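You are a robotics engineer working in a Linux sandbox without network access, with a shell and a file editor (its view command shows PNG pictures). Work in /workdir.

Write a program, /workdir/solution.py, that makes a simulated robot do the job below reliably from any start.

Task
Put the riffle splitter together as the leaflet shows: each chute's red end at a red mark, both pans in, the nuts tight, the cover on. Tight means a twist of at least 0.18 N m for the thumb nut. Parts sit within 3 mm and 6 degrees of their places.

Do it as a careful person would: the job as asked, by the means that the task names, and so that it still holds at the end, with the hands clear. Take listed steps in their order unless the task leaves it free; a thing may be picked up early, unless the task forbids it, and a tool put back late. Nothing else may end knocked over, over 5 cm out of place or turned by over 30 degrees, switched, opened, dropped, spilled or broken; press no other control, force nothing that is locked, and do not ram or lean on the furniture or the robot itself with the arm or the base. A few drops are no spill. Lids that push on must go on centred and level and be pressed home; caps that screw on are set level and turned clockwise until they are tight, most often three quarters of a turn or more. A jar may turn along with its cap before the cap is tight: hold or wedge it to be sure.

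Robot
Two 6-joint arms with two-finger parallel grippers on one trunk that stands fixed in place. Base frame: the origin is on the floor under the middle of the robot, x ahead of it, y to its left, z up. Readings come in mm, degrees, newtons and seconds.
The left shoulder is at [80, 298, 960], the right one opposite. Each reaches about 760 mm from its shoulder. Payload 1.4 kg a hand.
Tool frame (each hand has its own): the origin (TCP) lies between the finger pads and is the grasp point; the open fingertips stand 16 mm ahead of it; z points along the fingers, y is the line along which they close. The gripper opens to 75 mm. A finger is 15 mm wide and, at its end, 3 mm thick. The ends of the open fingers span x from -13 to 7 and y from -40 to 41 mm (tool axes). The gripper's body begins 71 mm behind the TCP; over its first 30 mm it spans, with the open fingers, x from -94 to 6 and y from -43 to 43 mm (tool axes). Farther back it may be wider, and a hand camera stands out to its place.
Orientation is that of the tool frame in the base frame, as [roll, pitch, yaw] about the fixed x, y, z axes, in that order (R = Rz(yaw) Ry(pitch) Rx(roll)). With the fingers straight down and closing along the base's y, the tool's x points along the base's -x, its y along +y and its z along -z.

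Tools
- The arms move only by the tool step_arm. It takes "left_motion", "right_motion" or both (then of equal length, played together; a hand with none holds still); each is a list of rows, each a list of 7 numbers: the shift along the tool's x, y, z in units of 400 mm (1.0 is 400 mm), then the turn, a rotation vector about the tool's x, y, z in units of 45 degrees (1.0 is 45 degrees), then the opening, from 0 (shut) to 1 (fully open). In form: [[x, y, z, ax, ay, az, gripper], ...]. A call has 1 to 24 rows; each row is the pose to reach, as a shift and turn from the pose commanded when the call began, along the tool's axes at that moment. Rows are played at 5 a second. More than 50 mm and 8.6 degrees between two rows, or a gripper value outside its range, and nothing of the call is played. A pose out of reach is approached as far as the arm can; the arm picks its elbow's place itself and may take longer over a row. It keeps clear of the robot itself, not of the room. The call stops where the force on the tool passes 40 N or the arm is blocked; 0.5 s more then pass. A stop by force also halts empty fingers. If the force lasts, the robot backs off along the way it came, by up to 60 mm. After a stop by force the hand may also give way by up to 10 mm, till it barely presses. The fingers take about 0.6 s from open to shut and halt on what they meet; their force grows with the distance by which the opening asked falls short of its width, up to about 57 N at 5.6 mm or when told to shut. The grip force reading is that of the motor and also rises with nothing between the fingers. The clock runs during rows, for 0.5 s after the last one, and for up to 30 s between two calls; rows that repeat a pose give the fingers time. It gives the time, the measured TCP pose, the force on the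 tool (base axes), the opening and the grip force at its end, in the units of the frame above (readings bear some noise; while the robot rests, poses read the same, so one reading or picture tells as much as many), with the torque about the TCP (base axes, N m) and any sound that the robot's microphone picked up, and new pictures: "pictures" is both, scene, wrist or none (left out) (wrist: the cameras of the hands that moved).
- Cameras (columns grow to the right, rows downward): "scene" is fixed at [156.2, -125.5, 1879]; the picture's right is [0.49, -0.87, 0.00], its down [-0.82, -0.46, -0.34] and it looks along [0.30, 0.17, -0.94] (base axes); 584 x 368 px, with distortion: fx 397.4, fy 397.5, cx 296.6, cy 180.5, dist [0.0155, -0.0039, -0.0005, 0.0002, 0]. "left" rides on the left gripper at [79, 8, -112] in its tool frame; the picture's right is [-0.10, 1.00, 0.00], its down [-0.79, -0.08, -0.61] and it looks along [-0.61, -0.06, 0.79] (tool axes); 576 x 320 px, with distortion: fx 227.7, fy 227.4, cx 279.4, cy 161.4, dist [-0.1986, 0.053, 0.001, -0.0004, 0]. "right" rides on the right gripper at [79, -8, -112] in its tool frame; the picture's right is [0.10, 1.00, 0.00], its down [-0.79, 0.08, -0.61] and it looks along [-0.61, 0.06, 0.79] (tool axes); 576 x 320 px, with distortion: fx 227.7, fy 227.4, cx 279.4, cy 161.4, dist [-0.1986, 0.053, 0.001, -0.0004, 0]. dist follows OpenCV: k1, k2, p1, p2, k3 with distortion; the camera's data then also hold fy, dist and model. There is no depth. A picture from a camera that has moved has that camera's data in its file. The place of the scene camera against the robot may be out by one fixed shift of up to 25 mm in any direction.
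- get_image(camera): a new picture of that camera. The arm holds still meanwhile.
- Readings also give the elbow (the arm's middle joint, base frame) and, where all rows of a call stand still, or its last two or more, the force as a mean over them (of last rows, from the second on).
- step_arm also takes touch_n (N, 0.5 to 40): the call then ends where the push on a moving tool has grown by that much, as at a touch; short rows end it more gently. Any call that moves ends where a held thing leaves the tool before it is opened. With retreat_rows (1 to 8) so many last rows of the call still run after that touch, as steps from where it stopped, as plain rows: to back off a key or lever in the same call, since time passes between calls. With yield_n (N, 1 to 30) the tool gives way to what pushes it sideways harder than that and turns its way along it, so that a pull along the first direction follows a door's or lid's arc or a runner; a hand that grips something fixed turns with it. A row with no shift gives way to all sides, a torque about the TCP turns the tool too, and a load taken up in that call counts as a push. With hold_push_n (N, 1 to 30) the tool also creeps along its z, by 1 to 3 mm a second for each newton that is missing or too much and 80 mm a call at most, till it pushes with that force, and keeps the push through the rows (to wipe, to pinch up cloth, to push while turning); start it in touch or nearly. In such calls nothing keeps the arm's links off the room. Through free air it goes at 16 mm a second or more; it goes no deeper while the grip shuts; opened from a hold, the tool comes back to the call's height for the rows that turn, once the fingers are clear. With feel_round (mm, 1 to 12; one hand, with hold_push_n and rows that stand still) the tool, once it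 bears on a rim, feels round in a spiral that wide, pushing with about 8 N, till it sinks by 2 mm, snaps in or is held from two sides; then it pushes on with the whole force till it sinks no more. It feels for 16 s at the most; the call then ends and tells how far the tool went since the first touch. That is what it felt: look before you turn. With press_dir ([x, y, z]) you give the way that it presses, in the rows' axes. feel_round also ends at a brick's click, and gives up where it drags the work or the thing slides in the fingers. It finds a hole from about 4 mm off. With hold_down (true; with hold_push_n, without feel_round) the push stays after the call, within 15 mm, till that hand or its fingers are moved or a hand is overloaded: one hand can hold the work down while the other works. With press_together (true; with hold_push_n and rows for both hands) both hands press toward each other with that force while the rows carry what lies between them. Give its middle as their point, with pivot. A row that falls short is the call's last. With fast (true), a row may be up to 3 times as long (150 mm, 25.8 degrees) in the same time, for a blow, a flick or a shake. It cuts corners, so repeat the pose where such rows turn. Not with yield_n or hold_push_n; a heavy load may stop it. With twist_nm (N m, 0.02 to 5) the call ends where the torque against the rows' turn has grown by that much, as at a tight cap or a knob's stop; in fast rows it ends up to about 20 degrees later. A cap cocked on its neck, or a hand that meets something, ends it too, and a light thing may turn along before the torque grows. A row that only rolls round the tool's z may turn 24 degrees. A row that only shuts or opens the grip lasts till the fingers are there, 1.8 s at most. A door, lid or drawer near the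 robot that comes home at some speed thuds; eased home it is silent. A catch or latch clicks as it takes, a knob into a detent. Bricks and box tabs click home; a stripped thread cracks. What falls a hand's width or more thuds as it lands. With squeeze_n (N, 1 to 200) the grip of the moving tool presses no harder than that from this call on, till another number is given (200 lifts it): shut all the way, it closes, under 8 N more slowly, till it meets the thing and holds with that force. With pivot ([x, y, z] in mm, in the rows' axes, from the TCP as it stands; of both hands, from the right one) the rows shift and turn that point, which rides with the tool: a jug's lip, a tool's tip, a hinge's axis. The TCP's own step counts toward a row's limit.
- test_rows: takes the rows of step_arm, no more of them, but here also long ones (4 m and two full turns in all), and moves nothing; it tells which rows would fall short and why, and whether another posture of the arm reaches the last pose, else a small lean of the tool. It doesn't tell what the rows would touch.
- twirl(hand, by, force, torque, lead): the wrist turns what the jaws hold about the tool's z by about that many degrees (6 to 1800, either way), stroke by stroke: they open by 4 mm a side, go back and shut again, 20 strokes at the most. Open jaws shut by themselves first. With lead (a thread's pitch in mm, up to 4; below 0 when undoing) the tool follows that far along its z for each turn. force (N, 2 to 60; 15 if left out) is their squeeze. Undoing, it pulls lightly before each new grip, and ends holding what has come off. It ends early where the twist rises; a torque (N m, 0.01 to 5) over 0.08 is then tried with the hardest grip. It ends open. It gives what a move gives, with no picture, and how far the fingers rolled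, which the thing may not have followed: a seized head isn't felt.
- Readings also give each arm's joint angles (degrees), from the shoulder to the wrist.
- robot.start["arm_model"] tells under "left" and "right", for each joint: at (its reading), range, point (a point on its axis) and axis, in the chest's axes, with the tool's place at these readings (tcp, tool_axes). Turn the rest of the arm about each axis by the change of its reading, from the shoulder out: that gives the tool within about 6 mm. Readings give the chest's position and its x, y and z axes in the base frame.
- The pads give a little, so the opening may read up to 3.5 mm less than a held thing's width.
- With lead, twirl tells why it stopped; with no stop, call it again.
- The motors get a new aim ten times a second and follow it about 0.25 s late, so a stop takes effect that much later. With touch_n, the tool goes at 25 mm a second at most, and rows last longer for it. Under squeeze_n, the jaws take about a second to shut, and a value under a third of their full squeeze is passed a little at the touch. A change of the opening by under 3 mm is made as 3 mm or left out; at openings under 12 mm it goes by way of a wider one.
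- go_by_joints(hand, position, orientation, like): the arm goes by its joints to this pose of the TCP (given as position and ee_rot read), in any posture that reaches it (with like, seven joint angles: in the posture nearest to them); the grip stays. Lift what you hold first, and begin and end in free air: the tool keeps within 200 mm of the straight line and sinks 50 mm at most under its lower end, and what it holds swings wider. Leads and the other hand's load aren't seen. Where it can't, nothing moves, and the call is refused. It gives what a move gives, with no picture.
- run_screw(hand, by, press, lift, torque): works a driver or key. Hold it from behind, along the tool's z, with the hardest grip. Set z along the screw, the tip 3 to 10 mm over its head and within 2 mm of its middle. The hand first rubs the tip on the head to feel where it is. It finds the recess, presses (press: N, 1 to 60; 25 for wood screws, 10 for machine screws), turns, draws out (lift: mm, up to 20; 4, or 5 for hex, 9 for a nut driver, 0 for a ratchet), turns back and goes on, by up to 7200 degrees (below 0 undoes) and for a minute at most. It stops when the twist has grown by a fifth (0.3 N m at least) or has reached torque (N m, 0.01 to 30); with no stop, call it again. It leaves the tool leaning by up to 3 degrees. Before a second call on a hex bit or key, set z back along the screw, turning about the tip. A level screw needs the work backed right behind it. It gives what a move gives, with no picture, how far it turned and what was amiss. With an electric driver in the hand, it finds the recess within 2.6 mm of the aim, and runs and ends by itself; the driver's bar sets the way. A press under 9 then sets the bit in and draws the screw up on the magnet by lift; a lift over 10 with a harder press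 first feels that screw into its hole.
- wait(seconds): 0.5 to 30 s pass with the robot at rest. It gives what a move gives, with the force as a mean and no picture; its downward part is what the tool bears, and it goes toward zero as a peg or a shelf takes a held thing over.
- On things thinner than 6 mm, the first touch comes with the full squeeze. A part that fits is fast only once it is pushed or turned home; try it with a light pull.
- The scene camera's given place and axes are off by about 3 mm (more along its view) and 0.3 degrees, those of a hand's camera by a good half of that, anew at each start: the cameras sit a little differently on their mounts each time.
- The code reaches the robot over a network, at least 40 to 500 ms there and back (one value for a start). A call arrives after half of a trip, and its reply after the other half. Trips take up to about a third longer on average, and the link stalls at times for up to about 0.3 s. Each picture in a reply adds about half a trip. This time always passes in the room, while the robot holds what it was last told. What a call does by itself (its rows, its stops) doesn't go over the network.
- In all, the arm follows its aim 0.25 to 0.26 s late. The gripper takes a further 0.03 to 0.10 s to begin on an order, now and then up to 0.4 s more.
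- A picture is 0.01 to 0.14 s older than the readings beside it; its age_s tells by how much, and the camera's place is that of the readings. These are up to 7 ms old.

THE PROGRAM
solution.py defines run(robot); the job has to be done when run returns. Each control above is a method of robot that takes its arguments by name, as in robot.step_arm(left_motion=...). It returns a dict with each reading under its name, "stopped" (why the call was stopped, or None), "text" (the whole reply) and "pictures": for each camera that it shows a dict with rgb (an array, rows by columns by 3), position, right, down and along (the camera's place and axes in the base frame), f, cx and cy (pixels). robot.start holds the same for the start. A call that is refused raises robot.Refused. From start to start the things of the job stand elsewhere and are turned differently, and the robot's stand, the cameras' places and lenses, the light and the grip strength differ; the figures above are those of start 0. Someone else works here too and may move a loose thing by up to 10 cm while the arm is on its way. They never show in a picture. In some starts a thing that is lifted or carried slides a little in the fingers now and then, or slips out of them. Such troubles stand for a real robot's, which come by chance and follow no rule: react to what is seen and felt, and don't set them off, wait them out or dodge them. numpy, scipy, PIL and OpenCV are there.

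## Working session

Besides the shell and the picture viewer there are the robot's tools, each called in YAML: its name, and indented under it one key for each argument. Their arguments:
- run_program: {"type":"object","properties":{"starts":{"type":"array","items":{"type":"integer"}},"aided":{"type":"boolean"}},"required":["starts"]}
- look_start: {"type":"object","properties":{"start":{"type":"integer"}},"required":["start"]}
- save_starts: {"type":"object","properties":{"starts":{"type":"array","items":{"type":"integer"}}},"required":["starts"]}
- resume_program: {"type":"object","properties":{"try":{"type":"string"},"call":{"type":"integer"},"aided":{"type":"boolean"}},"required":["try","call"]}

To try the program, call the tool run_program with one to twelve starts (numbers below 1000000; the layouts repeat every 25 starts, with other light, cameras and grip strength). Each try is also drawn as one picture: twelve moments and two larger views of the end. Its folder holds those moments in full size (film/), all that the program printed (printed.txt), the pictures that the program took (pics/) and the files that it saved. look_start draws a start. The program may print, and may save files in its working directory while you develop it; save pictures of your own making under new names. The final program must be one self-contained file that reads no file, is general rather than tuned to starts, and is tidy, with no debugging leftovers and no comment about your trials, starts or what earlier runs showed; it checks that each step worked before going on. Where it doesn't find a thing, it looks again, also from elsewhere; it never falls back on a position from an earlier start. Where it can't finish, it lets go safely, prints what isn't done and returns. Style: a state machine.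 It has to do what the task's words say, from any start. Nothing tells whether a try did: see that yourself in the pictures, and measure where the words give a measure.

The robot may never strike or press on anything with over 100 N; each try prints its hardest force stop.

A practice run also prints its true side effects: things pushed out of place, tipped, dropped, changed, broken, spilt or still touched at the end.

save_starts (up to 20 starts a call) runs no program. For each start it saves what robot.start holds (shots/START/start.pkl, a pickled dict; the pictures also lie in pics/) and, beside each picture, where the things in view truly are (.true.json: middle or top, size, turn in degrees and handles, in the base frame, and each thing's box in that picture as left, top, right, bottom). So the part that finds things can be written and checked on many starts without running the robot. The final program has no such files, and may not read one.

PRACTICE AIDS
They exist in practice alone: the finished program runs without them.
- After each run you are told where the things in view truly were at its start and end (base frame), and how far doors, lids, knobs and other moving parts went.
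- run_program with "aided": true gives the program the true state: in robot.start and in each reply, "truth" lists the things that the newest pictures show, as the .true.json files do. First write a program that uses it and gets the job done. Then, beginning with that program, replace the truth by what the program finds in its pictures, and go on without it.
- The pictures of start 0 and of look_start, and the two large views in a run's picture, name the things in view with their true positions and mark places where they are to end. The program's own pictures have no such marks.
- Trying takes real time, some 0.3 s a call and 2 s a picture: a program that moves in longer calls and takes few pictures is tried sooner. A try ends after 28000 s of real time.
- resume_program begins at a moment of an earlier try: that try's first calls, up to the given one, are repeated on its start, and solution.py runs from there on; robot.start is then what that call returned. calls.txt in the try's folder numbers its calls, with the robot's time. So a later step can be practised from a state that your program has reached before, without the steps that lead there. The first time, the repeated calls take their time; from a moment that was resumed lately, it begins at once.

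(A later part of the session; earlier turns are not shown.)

```bash
cd /workdir; cat src/f_find.py src/g_grips.py src/j_eyes.py
```

```text
# ---------------------------------------------------------------- finding things
# Pictures are laid onto a grid on the bench top. A part shows there by the outline of its top.

CELL, CORNER, CELLS = 2.0, np.array([100.0, -850.0]), (425, 850)
GROUND = np.c_[np.indices(CELLS).reshape(2, -1).T * CELL + CORNER, np.zeros(np.prod(CELLS))]
ON_BENCH = spread(4, 4, .1, .1, .1, 3)

# A way to rest: the part's pose under the middle of its top, that top's outline and height, the materials
# that may show at the point anchor of the top, and the turns to try. Points in a plane are complex numbers.
Rest = namedtuple('Rest', 'pose outline height materials anchor yaws')


def oblong(x, y):
    """Points on a rectangle, and the doubled angles of their normals."""
    t, u = (np.linspace(-0.85, 0.85, int(np.clip(size / 4, 2, 8))) for size in (x, y))
    return np.r_[t * x + 1j * y, t * x - 1j * y, 1j * u * y + x, 1j * u * y - x], np.repeat([-1, 1], [2 * len(t), 2 * len(u)])


def circle(radius):
    ring = np.exp(2j * np.pi * np.arange(16) / 16)
    return radius * ring, ring ** 2


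def lying(kind, turned, step=5):
    """The rest of a box-like part that has been turned over."""
    corners = apply(turned, [SHAPES[kind].low, SHAPES[kind].high])
    x, y, z = np.abs(corners[1] - corners[0]) / 2
    return Rest(shift(*(z * EZ - corners.mean(0))) @ turned, oblong(x, y), 2 * z, (STEEL, BLACK), 0, np.arange(0, 360, step))


HALF_TURN = np.arange(-90, 90, 2.5)
UPRIGHT = dict(chute=Rest(np.eye(4), oblong(25.5, 6.5), 50, (RED,), 22, np.arange(0, 360, 5)),
               pan=Rest(np.eye(4), oblong(29, 86.4), 42, (STEEL, BLACK), 0, HALF_TURN),
               hopper=Rest(np.eye(4), oblong(45, 93), 46, (STEEL, BLACK), 45, np.arange(0, 360, 2.5)),
               cover=Rest(np.eye(4), oblong(47, 95), 9.5, (STEEL, BLACK), 0, HALF_TURN),
               nut=Rest(np.eye(4), circle(13), 14, (BLACK,), 0, [0]))
TOPPLED = dict(chute=[lying('chute', turned) for turned in (rx(90), rx(-90), ry(90), ry(-90))],
               pan=[lying('pan', turned, 2.5) for turned in (ry(90), rx(180))], hopper=[], cover=[], nut=[])


class Overview:
    """A picture as seen from straight above: the material in each cell, and the direction of its edges."""

    def __init__(self, view, camera):
        self.eye = camera[:3, 3]
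        seen = apply(inv(camera), GROUND)
        far = np.linalg.norm(seen, axis=1)
        pixels = view.project(seen).clip(-9, 1e4).reshape(*CELLS, 2)
        steep = (seen[:, 2] > 0.5 * far) & (self.eye[2] > 0.42 * far)
        self.materials = view.material_at(pixels) * (steep.reshape(CELLS) & view.open_at(pixels))
        colours = np.log(view.sample(cv2.GaussianBlur(view.rgb, (0, 0), 0.6), pixels) + 8)
        slope = sum(way * cv2.Sobel(colours, -1, *order, scale=1 / 8) for way, order in ((1, (0, 1)), (1j, (1, 0))))
        field = np.mean(slope * slope, axis=2) * (self.materials != NOTHING)
        field /= np.abs(field) + 0.03 ** 2
        self.field = cv2.GaussianBlur(field.real, (0, 0), 0.7) + 1j * cv2.GaussianBlur(field.imag, (0, 0), 0.7)

    def outlines(self, rest, cells, level):
        """Poses of a part that has its anchor in one of these cells, best outline first, each with its score."""
        scale = self.eye[2] / (self.eye[2] - rest.height - level)
        points, normals = rest.outline
        scores = []
        for spin in np.exp(1j * np.radians(rest.yaws)):
            offsets = (points - rest.anchor) * spin * scale / CELL
            offsets = (offsets.real.round() * CELLS[1] + offsets.imag.round()).astype(int)
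            found = self.field.take(cells[:, None] + offsets, mode='clip') * np.conj(normals * spin ** 2).astype(np.complex64)
            scores.append((found.real - 0.5 * np.abs(found.imag)).clip(-0.1).mean(1))
        scores, places = np.array(scores), self.eye[:2] + (GROUND[cells, :2] - self.eye[:2]) / scale
        while scores.size and scores.max() > 0.3:
            i, j = np.unravel_index(scores.argmax(), scores.shape)
            yield scores[i, j], flat(*places[j], level, rest.yaws[i]) @ shift(-rest.anchor) @ rest.pose
            scores[np.ix_(np.abs(wrap(np.array(rest.yaws) - rest.yaws[i])) < 12, np.linalg.norm(places - places[j], axis=1) < 12)] = 0


def largest_patch(mask, closing):
    """Centre, half sizes and turn of the rectangle round the largest patch of cells; the turn is within 45 degrees."""
    mask = cv2.morphologyEx(mask.astype(np.uint8), cv2.MORPH_OPEN, np.ones((3, 3)))
    count, labels, stats, _ = cv2.connectedComponentsWithStats(cv2.morphologyEx(mask, cv2.MORPH_CLOSE, np.ones((closing, closing))))
    if count < 2:
        return None
    points = GROUND[labels.ravel() == 1 + stats[1:, cv2.CC_STAT_AREA].argmax(), :2]
    centre, size, angle = cv2.minAreaRect(points.astype(np.float32))
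    yaw = wrap(angle, 90)
    return flat(*centre, 0, yaw), np.array(size if abs(wrap(angle - yaw, 180)) < 45 else size[::-1]) / 2


class Bench:
    """The bench top as far as it has been seen; walls are taken to stand behind it and at its right end."""

    def __init__(self):
        self.seen, self.bare = np.zeros(CELLS), np.zeros(CELLS)
        self.pose, self.half = np.eye(4), np.zeros(2)

    def add(self, overview):
        self.seen += overview.materials != NOTHING
        self.bare += overview.materials == BENCH
        self.pose, self.half = largest_patch(self.bare > 0.4 * self.seen, 9) or (self.pose, self.half)

    def inside(self, points):
        """How far each point lies from the nearest edge."""
        return (self.half - np.abs(apply(inv(self.pose), points)[..., :2])).min(-1)

    def walls(self):
        s, (x, y) = Shape(5000), self.half
        s.box((x, x + 200), (-y - 200, y + 900), (0, 900), NOTHING, False)
        s.box((-x - 900, x), (-y - 200, -y), (0, 900), NOTHING, False)
        return s, self.pose

    def leaflet(self, frame):
        """The pose of the leaflet, whose foot hides the bench behind the frame."""
        bare = ((self.bare > 0) * 2.0 - 1) * (self.seen > 0)
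        ys = np.linspace(-205, 205, 42)
        points = np.vstack([corners_of((-3, -9), ys, (0,)), corners_of((3, 9, 60), ys, (0,)), corners_of((0, 6), (-216, -222, 216, 222), (0,)),
                            corners_of((3, 9), (-204, -198, 198, 204), (0,))])
        signs = np.repeat([1, -1, 2, -2], [84, 126, 8, 8])
        places = apply(frame, corners_of(np.arange(100, 260, 2), np.arange(-150, 150, 4), (0,)))
        best = []
        for yaw in yaw_of(self.pose) + np.arange(-12, 12.1, 1.5):
            cells = (((places[:, None] + apply(rz(yaw), points))[..., :2] - CORNER) / CELL).round().astype(int)
            scores = bare.take(cells @ (CELLS[1], 1), mode='clip') @ signs
            best.append((scores.max(), *places[scores.argmax()], yaw))
        return flat(*max(best)[1:])


def convincing(part, view, camera, share):
    shares = part.support(view, camera)
    return bool(shares) and min(shares.values()) > share and (RED in shares or part.kind != 'chute')


def guesses(belief, bench, camera, overview, rest, level):
    """Scored poses for a part that rests in this way on something level, where nothing known accounts for the picture."""
    lattice = np.zeros(CELLS, bool)
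    step = len(rest.materials)
    lattice[::step, ::step] = True
    cells = np.flatnonzero(lattice & np.isin(overview.materials, rest.materials))
    scale = 1 - (rest.height + level) / overview.eye[2]
    cells = cells[bench.inside(overview.eye + (GROUND[cells] - overview.eye) * scale) > -10]
    expected = belief.cast(camera, unit(apply(inv(camera), GROUND[cells])), belief.parts)[1]
    return overview.outlines(rest, cells[~np.isin(expected, rest.materials)], level)


def detect(belief, bench, view, limb, overview, kind, rests, level=0.0):
    """Adds the parts of a kind that the picture shows and that are not yet known; returns them."""
    camera, added = limb.camera()[0], []
    options = [(*guess, rest) for rest in rests
               for guess in islice(guesses(belief, bench, camera, overview, rest, level), 6 * COUNTS[kind] + 4)]
    for score, pose, rest in sorted(options, key=lambda option: -option[0]):
        others = [(part.shape, part.where()) for part in belief.parts]
        if sum(part.kind == kind for part in belief.parts) == COUNTS[kind]:
            break
        if (clearance([(SHAPES[kind], shift(z=1) @ pose)], others, 0) < -3
                or not convincing(Part(belief, kind, pose, None), view, camera, 0.4)):
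            continue
        saved = belief.save()
        part = belief.add(kind, pose, about(inv(rest.pose), ON_BENCH))
        belief.observe(view, limb, [part])
        note('try', kind, round(score, 2), pose[:2, 3].round(), part.shown, round(part.match, 2), np.array(list(part.support(view, limb.camera()[0]).values())))  # DEV
        if part.shown >= 10 and part.match > 0.4 and score + part.match > 0.9 and convincing(part, view, limb.camera()[0], 0.68):
            added.append(part)
        else:
            belief.restore(saved)
    return added
# ---------------------------------------------------------------- ways to hold each part
# A grip is the tool's pose on the part, the width between the pads, the opening to come with, a cost,
# and whether it will do for fitting the part or only for moving it about the bench.

Grip = namedtuple('Grip', 'pose width opening cost fitting')
FINGERTIP = 16.0


def hold(tip, yaw, lean, roll=0.0):
    """Tool pose with the middle of the fingertips at tip; a lean points the fingers away from the camera."""
    return shift(*tip) @ rz(yaw) @ rx(roll) @ ry(-lean) @ DOWN @ shift(z=-FINGERTIP)


def both_ways(grips):
    return grips + [grip._replace(pose=rz(180) @ grip.pose) for grip in grips]


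def chute_grips():
    leans = (-55, -45, -30, -15, 0, 10, 20, 30, 38, 45, 55)
    faces = [Grip(hold((x, 0, 36 + abs(lean) / 8), 0, lean), 14.5, opening, abs(lean - 10) / 30 + abs(x) / 15 + (opening < 30) / 2, True)
             for lean in leans for x in (0, -12) for opening in (34, 26)]
    ends = [Grip(hold((0, 0, 36 + abs(lean) / 8), 90, lean), 52, 68, 1 + abs(lean) / 30, False) for lean in leans]
    return both_ways(faces + ends)


def pan_grips():
    leans = (0, 8, 15, 22, 30, 38, 45, 52)
    ends = [Grip(hold((x, y, 24), 0, lean), 2, 22, lean / 60 + abs(x) / 30, True)
            for lean in leans for x in (-12, 0, 12, 20) for y in (86.2, -86.2)]
    sides = [Grip(hold((x, y, 24), 90, lean, np.sign(x) * 3.4), 2, 22, 0.5 + lean / 60 + abs(y) / 100, False)
             for lean in leans for x in (27.7, -27.7) for y in (-60, -30, 0, 30, 60)]
    return both_ways(ends + sides)


def hopper_grips():
    return both_ways([Grip(hold((x, y, 24), 0, lean), 2, 22, abs(lean - 10) / 40 + abs(x) / 30, True)
                      for lean in (0, 10, 18, 26, 34) for x in (0, -12) for y in (93.1, -93.1)])


def round_hold(low, yaw, lean):
    """Tool pose on an upright knob, with the fingertips down to the height low."""
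    return rz(yaw) @ hold((lean / 10, 0, low + lean / 8), 0, lean)


def round_grips(low, width, step):
    return [Grip(round_hold(low, yaw, lean), width, width + 18, abs(lean - 10) / 40, True)
            for lean in (0, 10, 20, 28, 35, 41, 46, 50) for yaw in range(0, 360, step)]


GRIPS = dict(chute=chute_grips(), pan=pan_grips(), hopper=hopper_grips(), nut=round_grips(4, 26, 15),
             cover=round_grips(18, 25, 15))


# ---------------------------------------------------------------- looking about

SAME = np.eye(4)
RESTING = spread(.5, .5, .05, .05, .05, .5)
FRAME_VIEWS = (((-126, 90, 175), -15, 8), ((-82, 114, 150), -45, 16), ((-118, -10, 130), 0, 16))     # aim, yaw, lean
SIDE_VIEWS = (((-50, 280), 0, 0), ((170, 330), 0, 24), ((30, 420), 30, 8), ((90, 220), -30, 16), ((-110, 400), 0, 0),
              ((-120, 60), -30, 0), ((200, 430), 15, 32), ((100, 60), -30, 24))


def slab(height):
    s = Shape(5000)
    s.box((0, 1200), (-1000, 1000), (-1, height), NOTHING, False)
    return s, SAME


class Eyes:
    """Keeps the belief in step with what the cameras show."""

    def __init__(self, robot):
        self.robot, self.belief, self.bench = robot, Belief(BENCH_HEIGHT), Bench()
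        self.arms = [Arm(robot, self.belief, side) for side in ('left', 'right')]
        self.frame, self.label_votes = None, 0.0

    def parts(self, kind):
        return [part for part in self.belief.parts if part.kind == kind]

    def missing(self):
        return [kind for kind, count in COUNTS.items() if len(self.parts(kind)) < count]

    def use(self, arm):
        """Clears the way for this arm."""
        for other in self.arms:
            if other is not arm:
                other.park()

    def wary(self, unknown):
        """Sets the walls; while things are unknown the hands also keep well above the bench."""
        self.belief.walls = [self.bench.walls()] * bool(self.parts('leaflet')) + [slab(60)] * unknown

    def look(self, arm):
        view = arm.view()
        found = self.belief.observe(view, arm, self.belief.parts)
        snap(self.belief, view, arm, found, sys._getframe(1).f_code.co_name)  # DEV
        return view

    def look_at(self, arm, point, yaw, lean, distance):
        arm.travel(arm.viewpoint(point, yaw, lean, distance), 0, look=True)
        return self.look(arm)

    def review(self, arm, view, toppled=False):
        """Forgets the loose parts that the picture belies, and finds missing ones in it."""
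        camera = arm.camera()[0]
        for part in [part for part in self.belief.parts if part.holder is None and part.kind in COUNTS]:
            shares = part.support(view, camera)
            if shares and part.match < 0.5 and min(shares.values()) < 0.4:
                note('GONE', part.kind, part.pose[:2, 3], part.shown, part.match, shares)  # DEV
                self.belief.parts.remove(part)
        overview = Overview(view, camera) if self.missing() else None
        for rests in ({kind: [rest] for kind, rest in UPRIGHT.items()}, TOPPLED)[:1 + toppled]:
            for kind in self.missing():
                for part in detect(self.belief, self.bench, view, arm, overview, kind, rests[kind]):
                    note('found', kind, part.pose[:3, 3].round(), round(yaw_of(part.pose)), round(tilt_of(part.pose)))  # DEV
                    self.belief.loosen(part.index, RESTING)

    def spot_frame(self):
        """Finds the frame's blue plate roughly, from above or else from a hand."""
        for camera in ('scene', 'scene', 'left', 'right'):
            picture = self.robot.get_image(camera=camera)['pictures'][camera]
            arm = next((arm for arm in self.arms if arm.side == camera), None)
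            view = View(picture, arm.mount(), arm.width) if arm else View(picture)
            patch = largest_patch(Overview(view, shift(z=-self.belief.height - PLATE_TOP) @ camera_pose(picture)).materials == BLUE, 7)
            if patch and np.all(np.abs(patch[1] - (100, 150)) < (30, 45)):
                return self.belief.add('frame', patch[0], spread(20, 20, .05, .05, .05, 3))
            self.use(None)
        raise Trouble('the frame is not to be seen')

    def fix_frame(self, arm):
        """Looks at the frame from three sides, which also tells the arm's hidden errors."""
        self.use(arm)
        for aim, yaw, lean in FRAME_VIEWS:
            arm.travel(arm.viewpoint(self.frame.pose[:3, 3] + np.multiply(aim, (1, arm.sign, 1)), yaw * arm.sign, lean, 40), 0, look=True)
            view, saved = arm.view(), self.belief.save()
            self.belief.align(view, arm, self.frame)
            found = self.belief.observe(view, arm, self.belief.parts, 8)
            snap(self.belief, view, arm, found, 'fix')  # DEV
            if self.frame.match < 0.5:
                self.belief.restore(saved)
                continue
            self.bench.add(Overview(view, arm.camera()[0]))
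            label = view.project(apply(inv(arm.camera()[0]) @ self.frame.pose, corners_of((-80, -72, -64), (104, 112, 120), (PLATE_TOP,))))
            self.label_votes += np.float32([0, -1, 1, 0, 0, 0])[view.material_at(label[None])].sum()
            arm.fixed = True
        if not arm.fixed:
            raise Trouble('the %s camera does not make out the frame' % arm.side)

    def sweep(self, arm, views, least=0, toppled=False):
        """Looks over an arm's side of the bench, at least from so many places, until nothing is missing."""
        for count, (aim, yaw, lean) in enumerate(views):
            if count >= least and not self.missing():
                break
            self.use(arm)
            view = self.look_at(arm, self.frame.pose[:3, 3] + (aim[0], aim[1] * arm.sign, 0), yaw * arm.sign, lean, 150)
            if least:
                self.bench.add(Overview(view, arm.camera()[0]))
                self.wary(True)
            self.review(arm, view, toppled)

    def survey(self):
        self.wary(True)
        for arm in self.arms:
            if not arm.fixed and arm.width > 70:
                self.belief.observe(arm.view(), arm, [Fingers(arm, arm.width)])
        self.frame = self.frame or self.spot_frame()
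        for arm in self.arms[::-1]:
            self.fix_frame(arm)
            if not self.parts('leaflet'):
                self.belief.add('leaflet', self.bench.leaflet(self.frame.pose), spread(5, 5, .05, .05, .05, 1))
            self.sweep(arm, SIDE_VIEWS[:2], 2)
        self.wary(False)
```

```bash
cd /workdir; cat src/h_arm.py
```

```text
# ---------------------------------------------------------------- moving an arm
# Friction keeps each joint behind its command by about PLAY, so commands lead the wanted angles by that much.

PLAY = np.array([.3, 1.2, .78, .6, .62, .56])
PLAY_PER_MM = np.array([0, .0035, .002, .002, 0, 0])        # it grows as the arm stretches
ROUGH = np.array([.1, .22, .32, .28, .13, .14])             # and varies by this much from move to move
JOINT_SETS = [np.array(chosen, bool) for chosen in product((0, 1), repeat=6)][1:]
DETOURS = ((30, 0, 0), (55, 0, 0), (100, 0, 0), (45, 25, 0), (70, 45, 0), (130, 70, 0), (20, 70, 0), (190, 130, 0),
           (25, 0, 70), (25, 0, -70), (40, 30, 120), (40, 30, -120))                  # up, back, to the left
FULL_WIDTH = 75.0


class Trouble(Exception):
    """A step did not work out; the scene has to be looked at again."""


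def read_pose(reply, side):
    T = shift(*reply[side + '_position'])
    T[:3, :3] = Rotation.from_euler('xyz', reply[side + '_ee_rot'], degrees=True).as_matrix()
    return T


def camera_pose(picture):
    T = shift(*picture['position'])
    T[:3, :3] = Rotation.from_matrix(np.array([picture['right'], picture['down'], picture['along']]).T).as_matrix()
    return T


def blend(A, B, share):
    return nudge(A, gap(A, B) * share)


def eased(count):
    """Shares of a way that starts briskly and ends slowly."""
    t = np.arange(1, count + 1) / count
    return t * (1 + t - t * t) if count > 2 else t


class Friction:
    """Learns by how much each joint trails its command: a sag, and a play against the way it last moved."""

    def __init__(self, sign):
        self.sign, self.mean, self.cov = sign, np.zeros((6, 2)), np.eye(2) * ROUGH[:, None, None] ** 2

    def lag(self, q, heading):
        points = chain(self.sign, q)[2]
        stretch = np.linalg.norm((points[5] - points[0])[:2]) - 373
        return self.mean[:, 0] + heading * (PLAY + PLAY_PER_MM * max(stretch, -100) + self.mean[:, 1])

    def doubt(self, sag, play=0.0):
        self.cov += spread(sag, play) * ROUGH[:, None, None] ** 2

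    def learn(self, q, moved, heading, command):
        far = 0.3 + min(np.linalg.norm(moved) / 60, 0.6)
        self.doubt(far, far)
        miss = command - q - self.lag(q, heading)
        h = np.c_[np.ones(6), heading]
        pull = np.einsum('jab,jb->ja', self.cov, h)
        noise = (ROUGH * (0.25 + np.minimum(np.abs(moved) / 6, 1))) ** 2
        gain = pull * (((moved * heading > 0.03) | (miss * heading > 0)) / (np.sum(pull * h, 1) + noise))[:, None]
        self.mean += gain * miss[:, None]
        self.mean[:, 1] = np.clip(self.mean[:, 1], -0.5 * PLAY, PLAY)
        self.cov -= gain[:, :, None] * pull[:, None, :]


class Arm(Limb):
    def __init__(self, robot, belief, side):
        self.robot, self.side = robot, side
        mount = inv(read_pose(robot.start, side)) @ camera_pose(robot.start['pictures'][side])
        super().__init__(belief, 1 if side == 'left' else -1, mount)
        self.heading, self.friction, self.chance = np.zeros(6), Friction(self.sign), np.random.default_rng(0)
        self.take(robot.start)
        self.command, self.opening = self.q.copy(), self.width
        self.parked, self.fixed, self.grip = False, False, None

    # -- talking to the robot

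    def take(self, reply):
        q = joints_for(self.sign, read_pose(reply, self.side))
        listed = np.array(reply[self.side + '_joint angles'], float)[[0, 1, 3, 4, 5, 6]]
        self.read(q if np.abs(q - listed).max() < 1 else listed, self.heading)
        self.width, self.reply = reply[self.side + '_width'], reply
        self.picture = (reply.get('pictures') or {}).get(self.side)

    def view(self):
        picture = self.picture or self.robot.get_image(camera=self.side)['pictures'][self.side]
        self.picture = None
        return View(picture, self.mount(), self.width)

    def send(self, commands, openings=None, look=False, **options):
        """Plays joint commands, one a row; returns False if the arm was stopped on the way."""
        openings = np.broadcast_to(self.opening if openings is None else openings, len(commands))
        rows, last = [], self.command
        for command, opening in zip(np.clip(commands, LIMITS[:, 0] + 1, LIMITS[:, 1] - 1), openings):
            step = gap(chain(self.sign, last)[0], chain(self.sign, command)[0])
            count = int(max(np.linalg.norm(step[:3]) / 44, np.linalg.norm(step[3:]) / 7.6)) + 1
            rows += [(q, opening) for q in np.linspace(last, command, count + 1)[1:]]
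            last = command
        while rows:
            batch, rows = rows[:24], rows[24:]
            back, motion = inv(chain(self.sign, self.command)[0]), []
            for q, opening in batch:
                T = back @ chain(self.sign, q)[0]
                motion.append(np.r_[T[:3, 3] / 400, rotvec(T) / 45, np.clip(opening / FULL_WIDTH, 0, 1)].tolist())
            if look and not rows:
                options['pictures'] = 'wrist'
            reply = self.robot.step_arm(**{self.side + '_motion': motion}, **options)
            self.command, self.opening = batch[-1][0], float(batch[-1][1])
            self.take(reply)
            if reply['stopped'] or any('out of reach' in key for key in reply):
                self.command = self.q.copy()
                self.friction.doubt(3)
                return False
        return True

    def follow(self, path, free=True, **options):
        """Leads the joints through the readings of path; free says that nothing is touched at its end."""
        at, command, commands, first = self.q, self.command, [], np.zeros(6)
        for q in path:
            moving = np.abs(q - at) > 0.03
            self.heading = np.where(moving, np.sign(q - at), self.heading)
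            first = np.where((first == 0) & moving, self.heading, first) if len(commands) < 3 else first
            command, at = np.where(moving, q + self.friction.lag(q, self.heading), command), np.where(moving, q, at)
            commands.append(command)
        before, taut = self.q, self.q + self.friction.lag(self.q, 0.8 * first)
        taut = np.where(first * (taut - self.command) > 0, taut, self.command)
        arrived = self.send([taut] + commands + commands[-1:], **options)
        if arrived and free:
            self.friction.learn(self.q, self.q - before, self.heading, self.command)
        return arrived

    def fingers(self, opening, **options):
        self.send([self.command], opening, **options)

    # -- what the hand may meet

    def load(self):
        return next((part for part in self.belief.parts if part.holder is self), None)

    def pieces(self, pose, width):
        load = self.load()
        return hand_pieces(self.sign, pose, width) + ([(load.shape, pose @ load.pose)] if load else [])

    def obstacles(self, *without):
        others = [piece for arm in self.belief.limbs if arm is not self for piece in arm.pieces(arm.where(), arm.width)]
        return others + self.belief.walls + [(part.shape, part.where()) for part in self.belief.parts
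                                             if part not in without and not isinstance(part.holder, Limb)]

    def room(self, poses):
        return joint_room(self.joints(poses))

    # -- long ways

    def leg(self, a, b, pace):
        """Readings from a to b, about pace mm apart."""
        way = gap(self.where(a), self.where(b))
        count = int(max(np.linalg.norm(way[:3]), 5 * np.linalg.norm(way[3:]), 4 * np.abs(b - a).max()) / pace) + 1
        return [a + (b - a) * share for share in eased(count)]

    def waypoints(self, goal):
        """Readings to choose a way from, and for each the end (0 or 1) that it is a short step from."""
        nodes, ends = [self.q, goal], [-1, -1]
        for end in (0, 1):
            pose = self.where(nodes[end])
            home = unit([*(np.array([60, 300 * self.sign]) - pose[:2, 3]), 0])
            for up, back, aside in DETOURS:
                nodes.append(self.joints(shift(*(home * back + up * EZ + aside * EY)) @ pose))
                ends.append(end)
        for share, rise in self.chance.uniform((0, 20), (1, 200), (70, 2)):
            between = self.where(self.q + (goal - self.q) * share)
            nodes.append(self.joints(nudge(between, self.chance.normal((-rise / 2, 0, rise, 0, 0, 0), (50, 40, 0, 5, 10, 12)))))
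            ends.append(-1)
        keep = [i for i, q in enumerate(nodes) if i < 2 or joint_room(q) > 1.5]
        return np.array([nodes[i] for i in keep]), np.array(ends)[keep]

    def route(self, goal, width):
        """Readings along the shortest way to goal that keeps clear of everything."""
        obstacles, width = self.obstacles(), max(width, self.width)

        def room(q, enough):
            return clearance(self.pieces(self.where(q), width), obstacles, enough)

        def clear(a, b, margin):
            steps = self.leg(a, b, 16)[:-1]
            return all(room(q, margin) >= margin for q in steps[2::4] + steps[::4] + steps[1::2])

        for wanted in (22, 14, 14, 8, 8):
            nodes, ends = self.waypoints(goal)
            rooms = np.array([room(q, wanted) for q in nodes])
            margins = np.full((len(nodes), len(nodes)), float(wanted))
            for end in (0, 1):
                margins[end, ends == end] = margins[ends == end, end] = min(rooms[end], 14) - 3
            if np.abs(goal - self.q).max() < 8:
                margins[0, 1] = min(*rooms[:2], 14) - 3
            costs = np.linalg.norm((nodes[:, None] - nodes) * (7, 6, 5, 4, 3, 3), axis=2) + 40
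            costs[np.minimum.outer(rooms, rooms) < margins] = 0
            known = set()
            for _ in range(120):
                onward = dijkstra(costs.T, indices=1, return_predecessors=True)[1]
                if onward[0] < 0:
                    break
                legs = [(0, onward[0])]
                while legs[-1][1] != 1:
                    legs.append((legs[-1][1], onward[legs[-1][1]]))
                for i, j in set(legs) - known:
                    if not clear(nodes[i], nodes[j], margins[i, j]):
                        costs[i, j] = 0
                        break
                    known.add((i, j))
                else:
                    return [q for i, j in legs for q in self.leg(nodes[i], nodes[j], 36)]
        raise Trouble('no free way for the %s arm' % self.side)

    def viewpoint(self, point, yaw, lean, distance):
        """The free pose that points the fingers at point most nearly in this way."""
        obstacles = self.obstacles()
        options = product(range(-90, 91, 15), range(0, 56, 8), (1, 1.3, 1.7, 2.2))
        for y, l, k in sorted(options, key=lambda o: abs(o[0] - yaw) / 30 + abs(o[1] - lean) / 15 + 2 * o[2]):
            pose = hold(point, y, l) @ shift(z=-k * distance)
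            if self.room(pose) > 4 and clearance(self.pieces(pose, self.width), obstacles, 28) >= 28:
                return pose
        raise Trouble('no place for the %s camera' % self.side)

    def travel(self, pose, opening=None, look=False):
        if self.room(pose) < 0:
            raise Trouble("out of the %s arm's reach" % self.side)
        path = self.route(self.joints(pose), opening or 0)
        self.parked = False
        if not self.follow(path, openings=opening, look=look):
            raise Trouble('the %s arm was stopped' % self.side)

    def park(self):
        if not self.parked:
            self.travel(hold((250, 420 * self.sign, 250), 0, 0))
            self.parked = True

    # -- short ways

    def glide(self, goal, pace=6, **options):
        """Goes straight to goal, about pace mm a row, or as far as the arm reaches."""
        here = self.where()
        way = gap(here, goal)
        count = int(max(np.linalg.norm(way[:3]), np.linalg.norm(way[3:]) * 4) / pace) + 1
        path = list(takewhile(lambda q: joint_room(q) > 0, (self.joints(blend(here, goal, s)) for s in eased(count))))
        return bool(path) and self.follow(path, **options)

    def rise(self, height, **options):
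        """Goes straight up, drawing back only as far as the reach demands."""
        here = self.where()
        home = unit([*(np.array([60, 300 * self.sign]) - here[:2, 3]), 0])
        goals = [shift(*(home * back + height * EZ)) @ here for back in (0, 3, 6, 10, 15, 25)]
        return self.glide(next((goal for goal in goals if self.room(goal) > 1), goals[0]), 8, **options)


class Guide:
    """Steers a pose that rides on the tool, or on the part in it, to goals that are given on another part."""

    def __init__(self, arm, carrier, point, base, tolerance):
        self.arm, self.carrier, self.point, self.base, self.tolerance = arm, carrier, point, base, np.array(tolerance)

    def where(self):
        return inv(self.base.where()) @ self.carrier.where() @ self.point

    def tool(self, goal):
        return self.base.where() @ goal @ inv(self.carrier.where() @ self.point) @ self.arm.where()

    def miss(self, goal):
        """The way to goal, along the goal's axes."""
        return gap(inv(goal) @ self.where(), np.eye(4))

    def steer(self, goal, **options):
        """One short step to goal, made with those joints that promise to end nearest to it."""
        arm = self.arm
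        _, axes, points = chain(arm.sign, arm.q + arm.hidden())
        local = inv(self.base.where() @ goal) @ shift(z=-arm.belief.height)
        rates = twists(axes @ local[:3, :3].T, apply(local, points) - (inv(goal) @ self.where())[:3, 3]) / self.tolerance[:, None]
        wanted, best = self.miss(goal) / self.tolerance, (np.inf, None)
        for chosen in JOINT_SETS:
            step, part = np.zeros(6), rates[:, chosen]
            step[chosen] = np.linalg.solve(part.T @ part + 0.02 * np.eye(chosen.sum()), part.T @ wanted)
            scatter = ROUGH * np.where(step * arm.heading > 0, 0.3, 0.7) * chosen
            cost = np.sum((wanted - rates @ step) ** 2) + np.sum((rates * scatter) ** 2)
            if cost < best[0] and joint_room(arm.q + step) > 0:
                best = cost, step
        if best[1] is None or not arm.follow(arm.leg(arm.q, arm.q + best[1], 2.5), **options):
            raise Trouble('the %s arm could not go on' % arm.side)

    def settle(self, goal, slack, tries=5):
        """Steers until each part of the miss is within slack."""
        for _ in range(tries):
            if np.all(np.abs(self.miss(goal)) < slack):
                break
            self.steer(goal)

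    def trace(self, goals, **options):
        """Passes through goals, one a row."""
        path = [self.arm.joints(self.tool(goal)) for goal in goals]
        return self.arm.follow([q for q in path if joint_room(q) > 0], **options)
```

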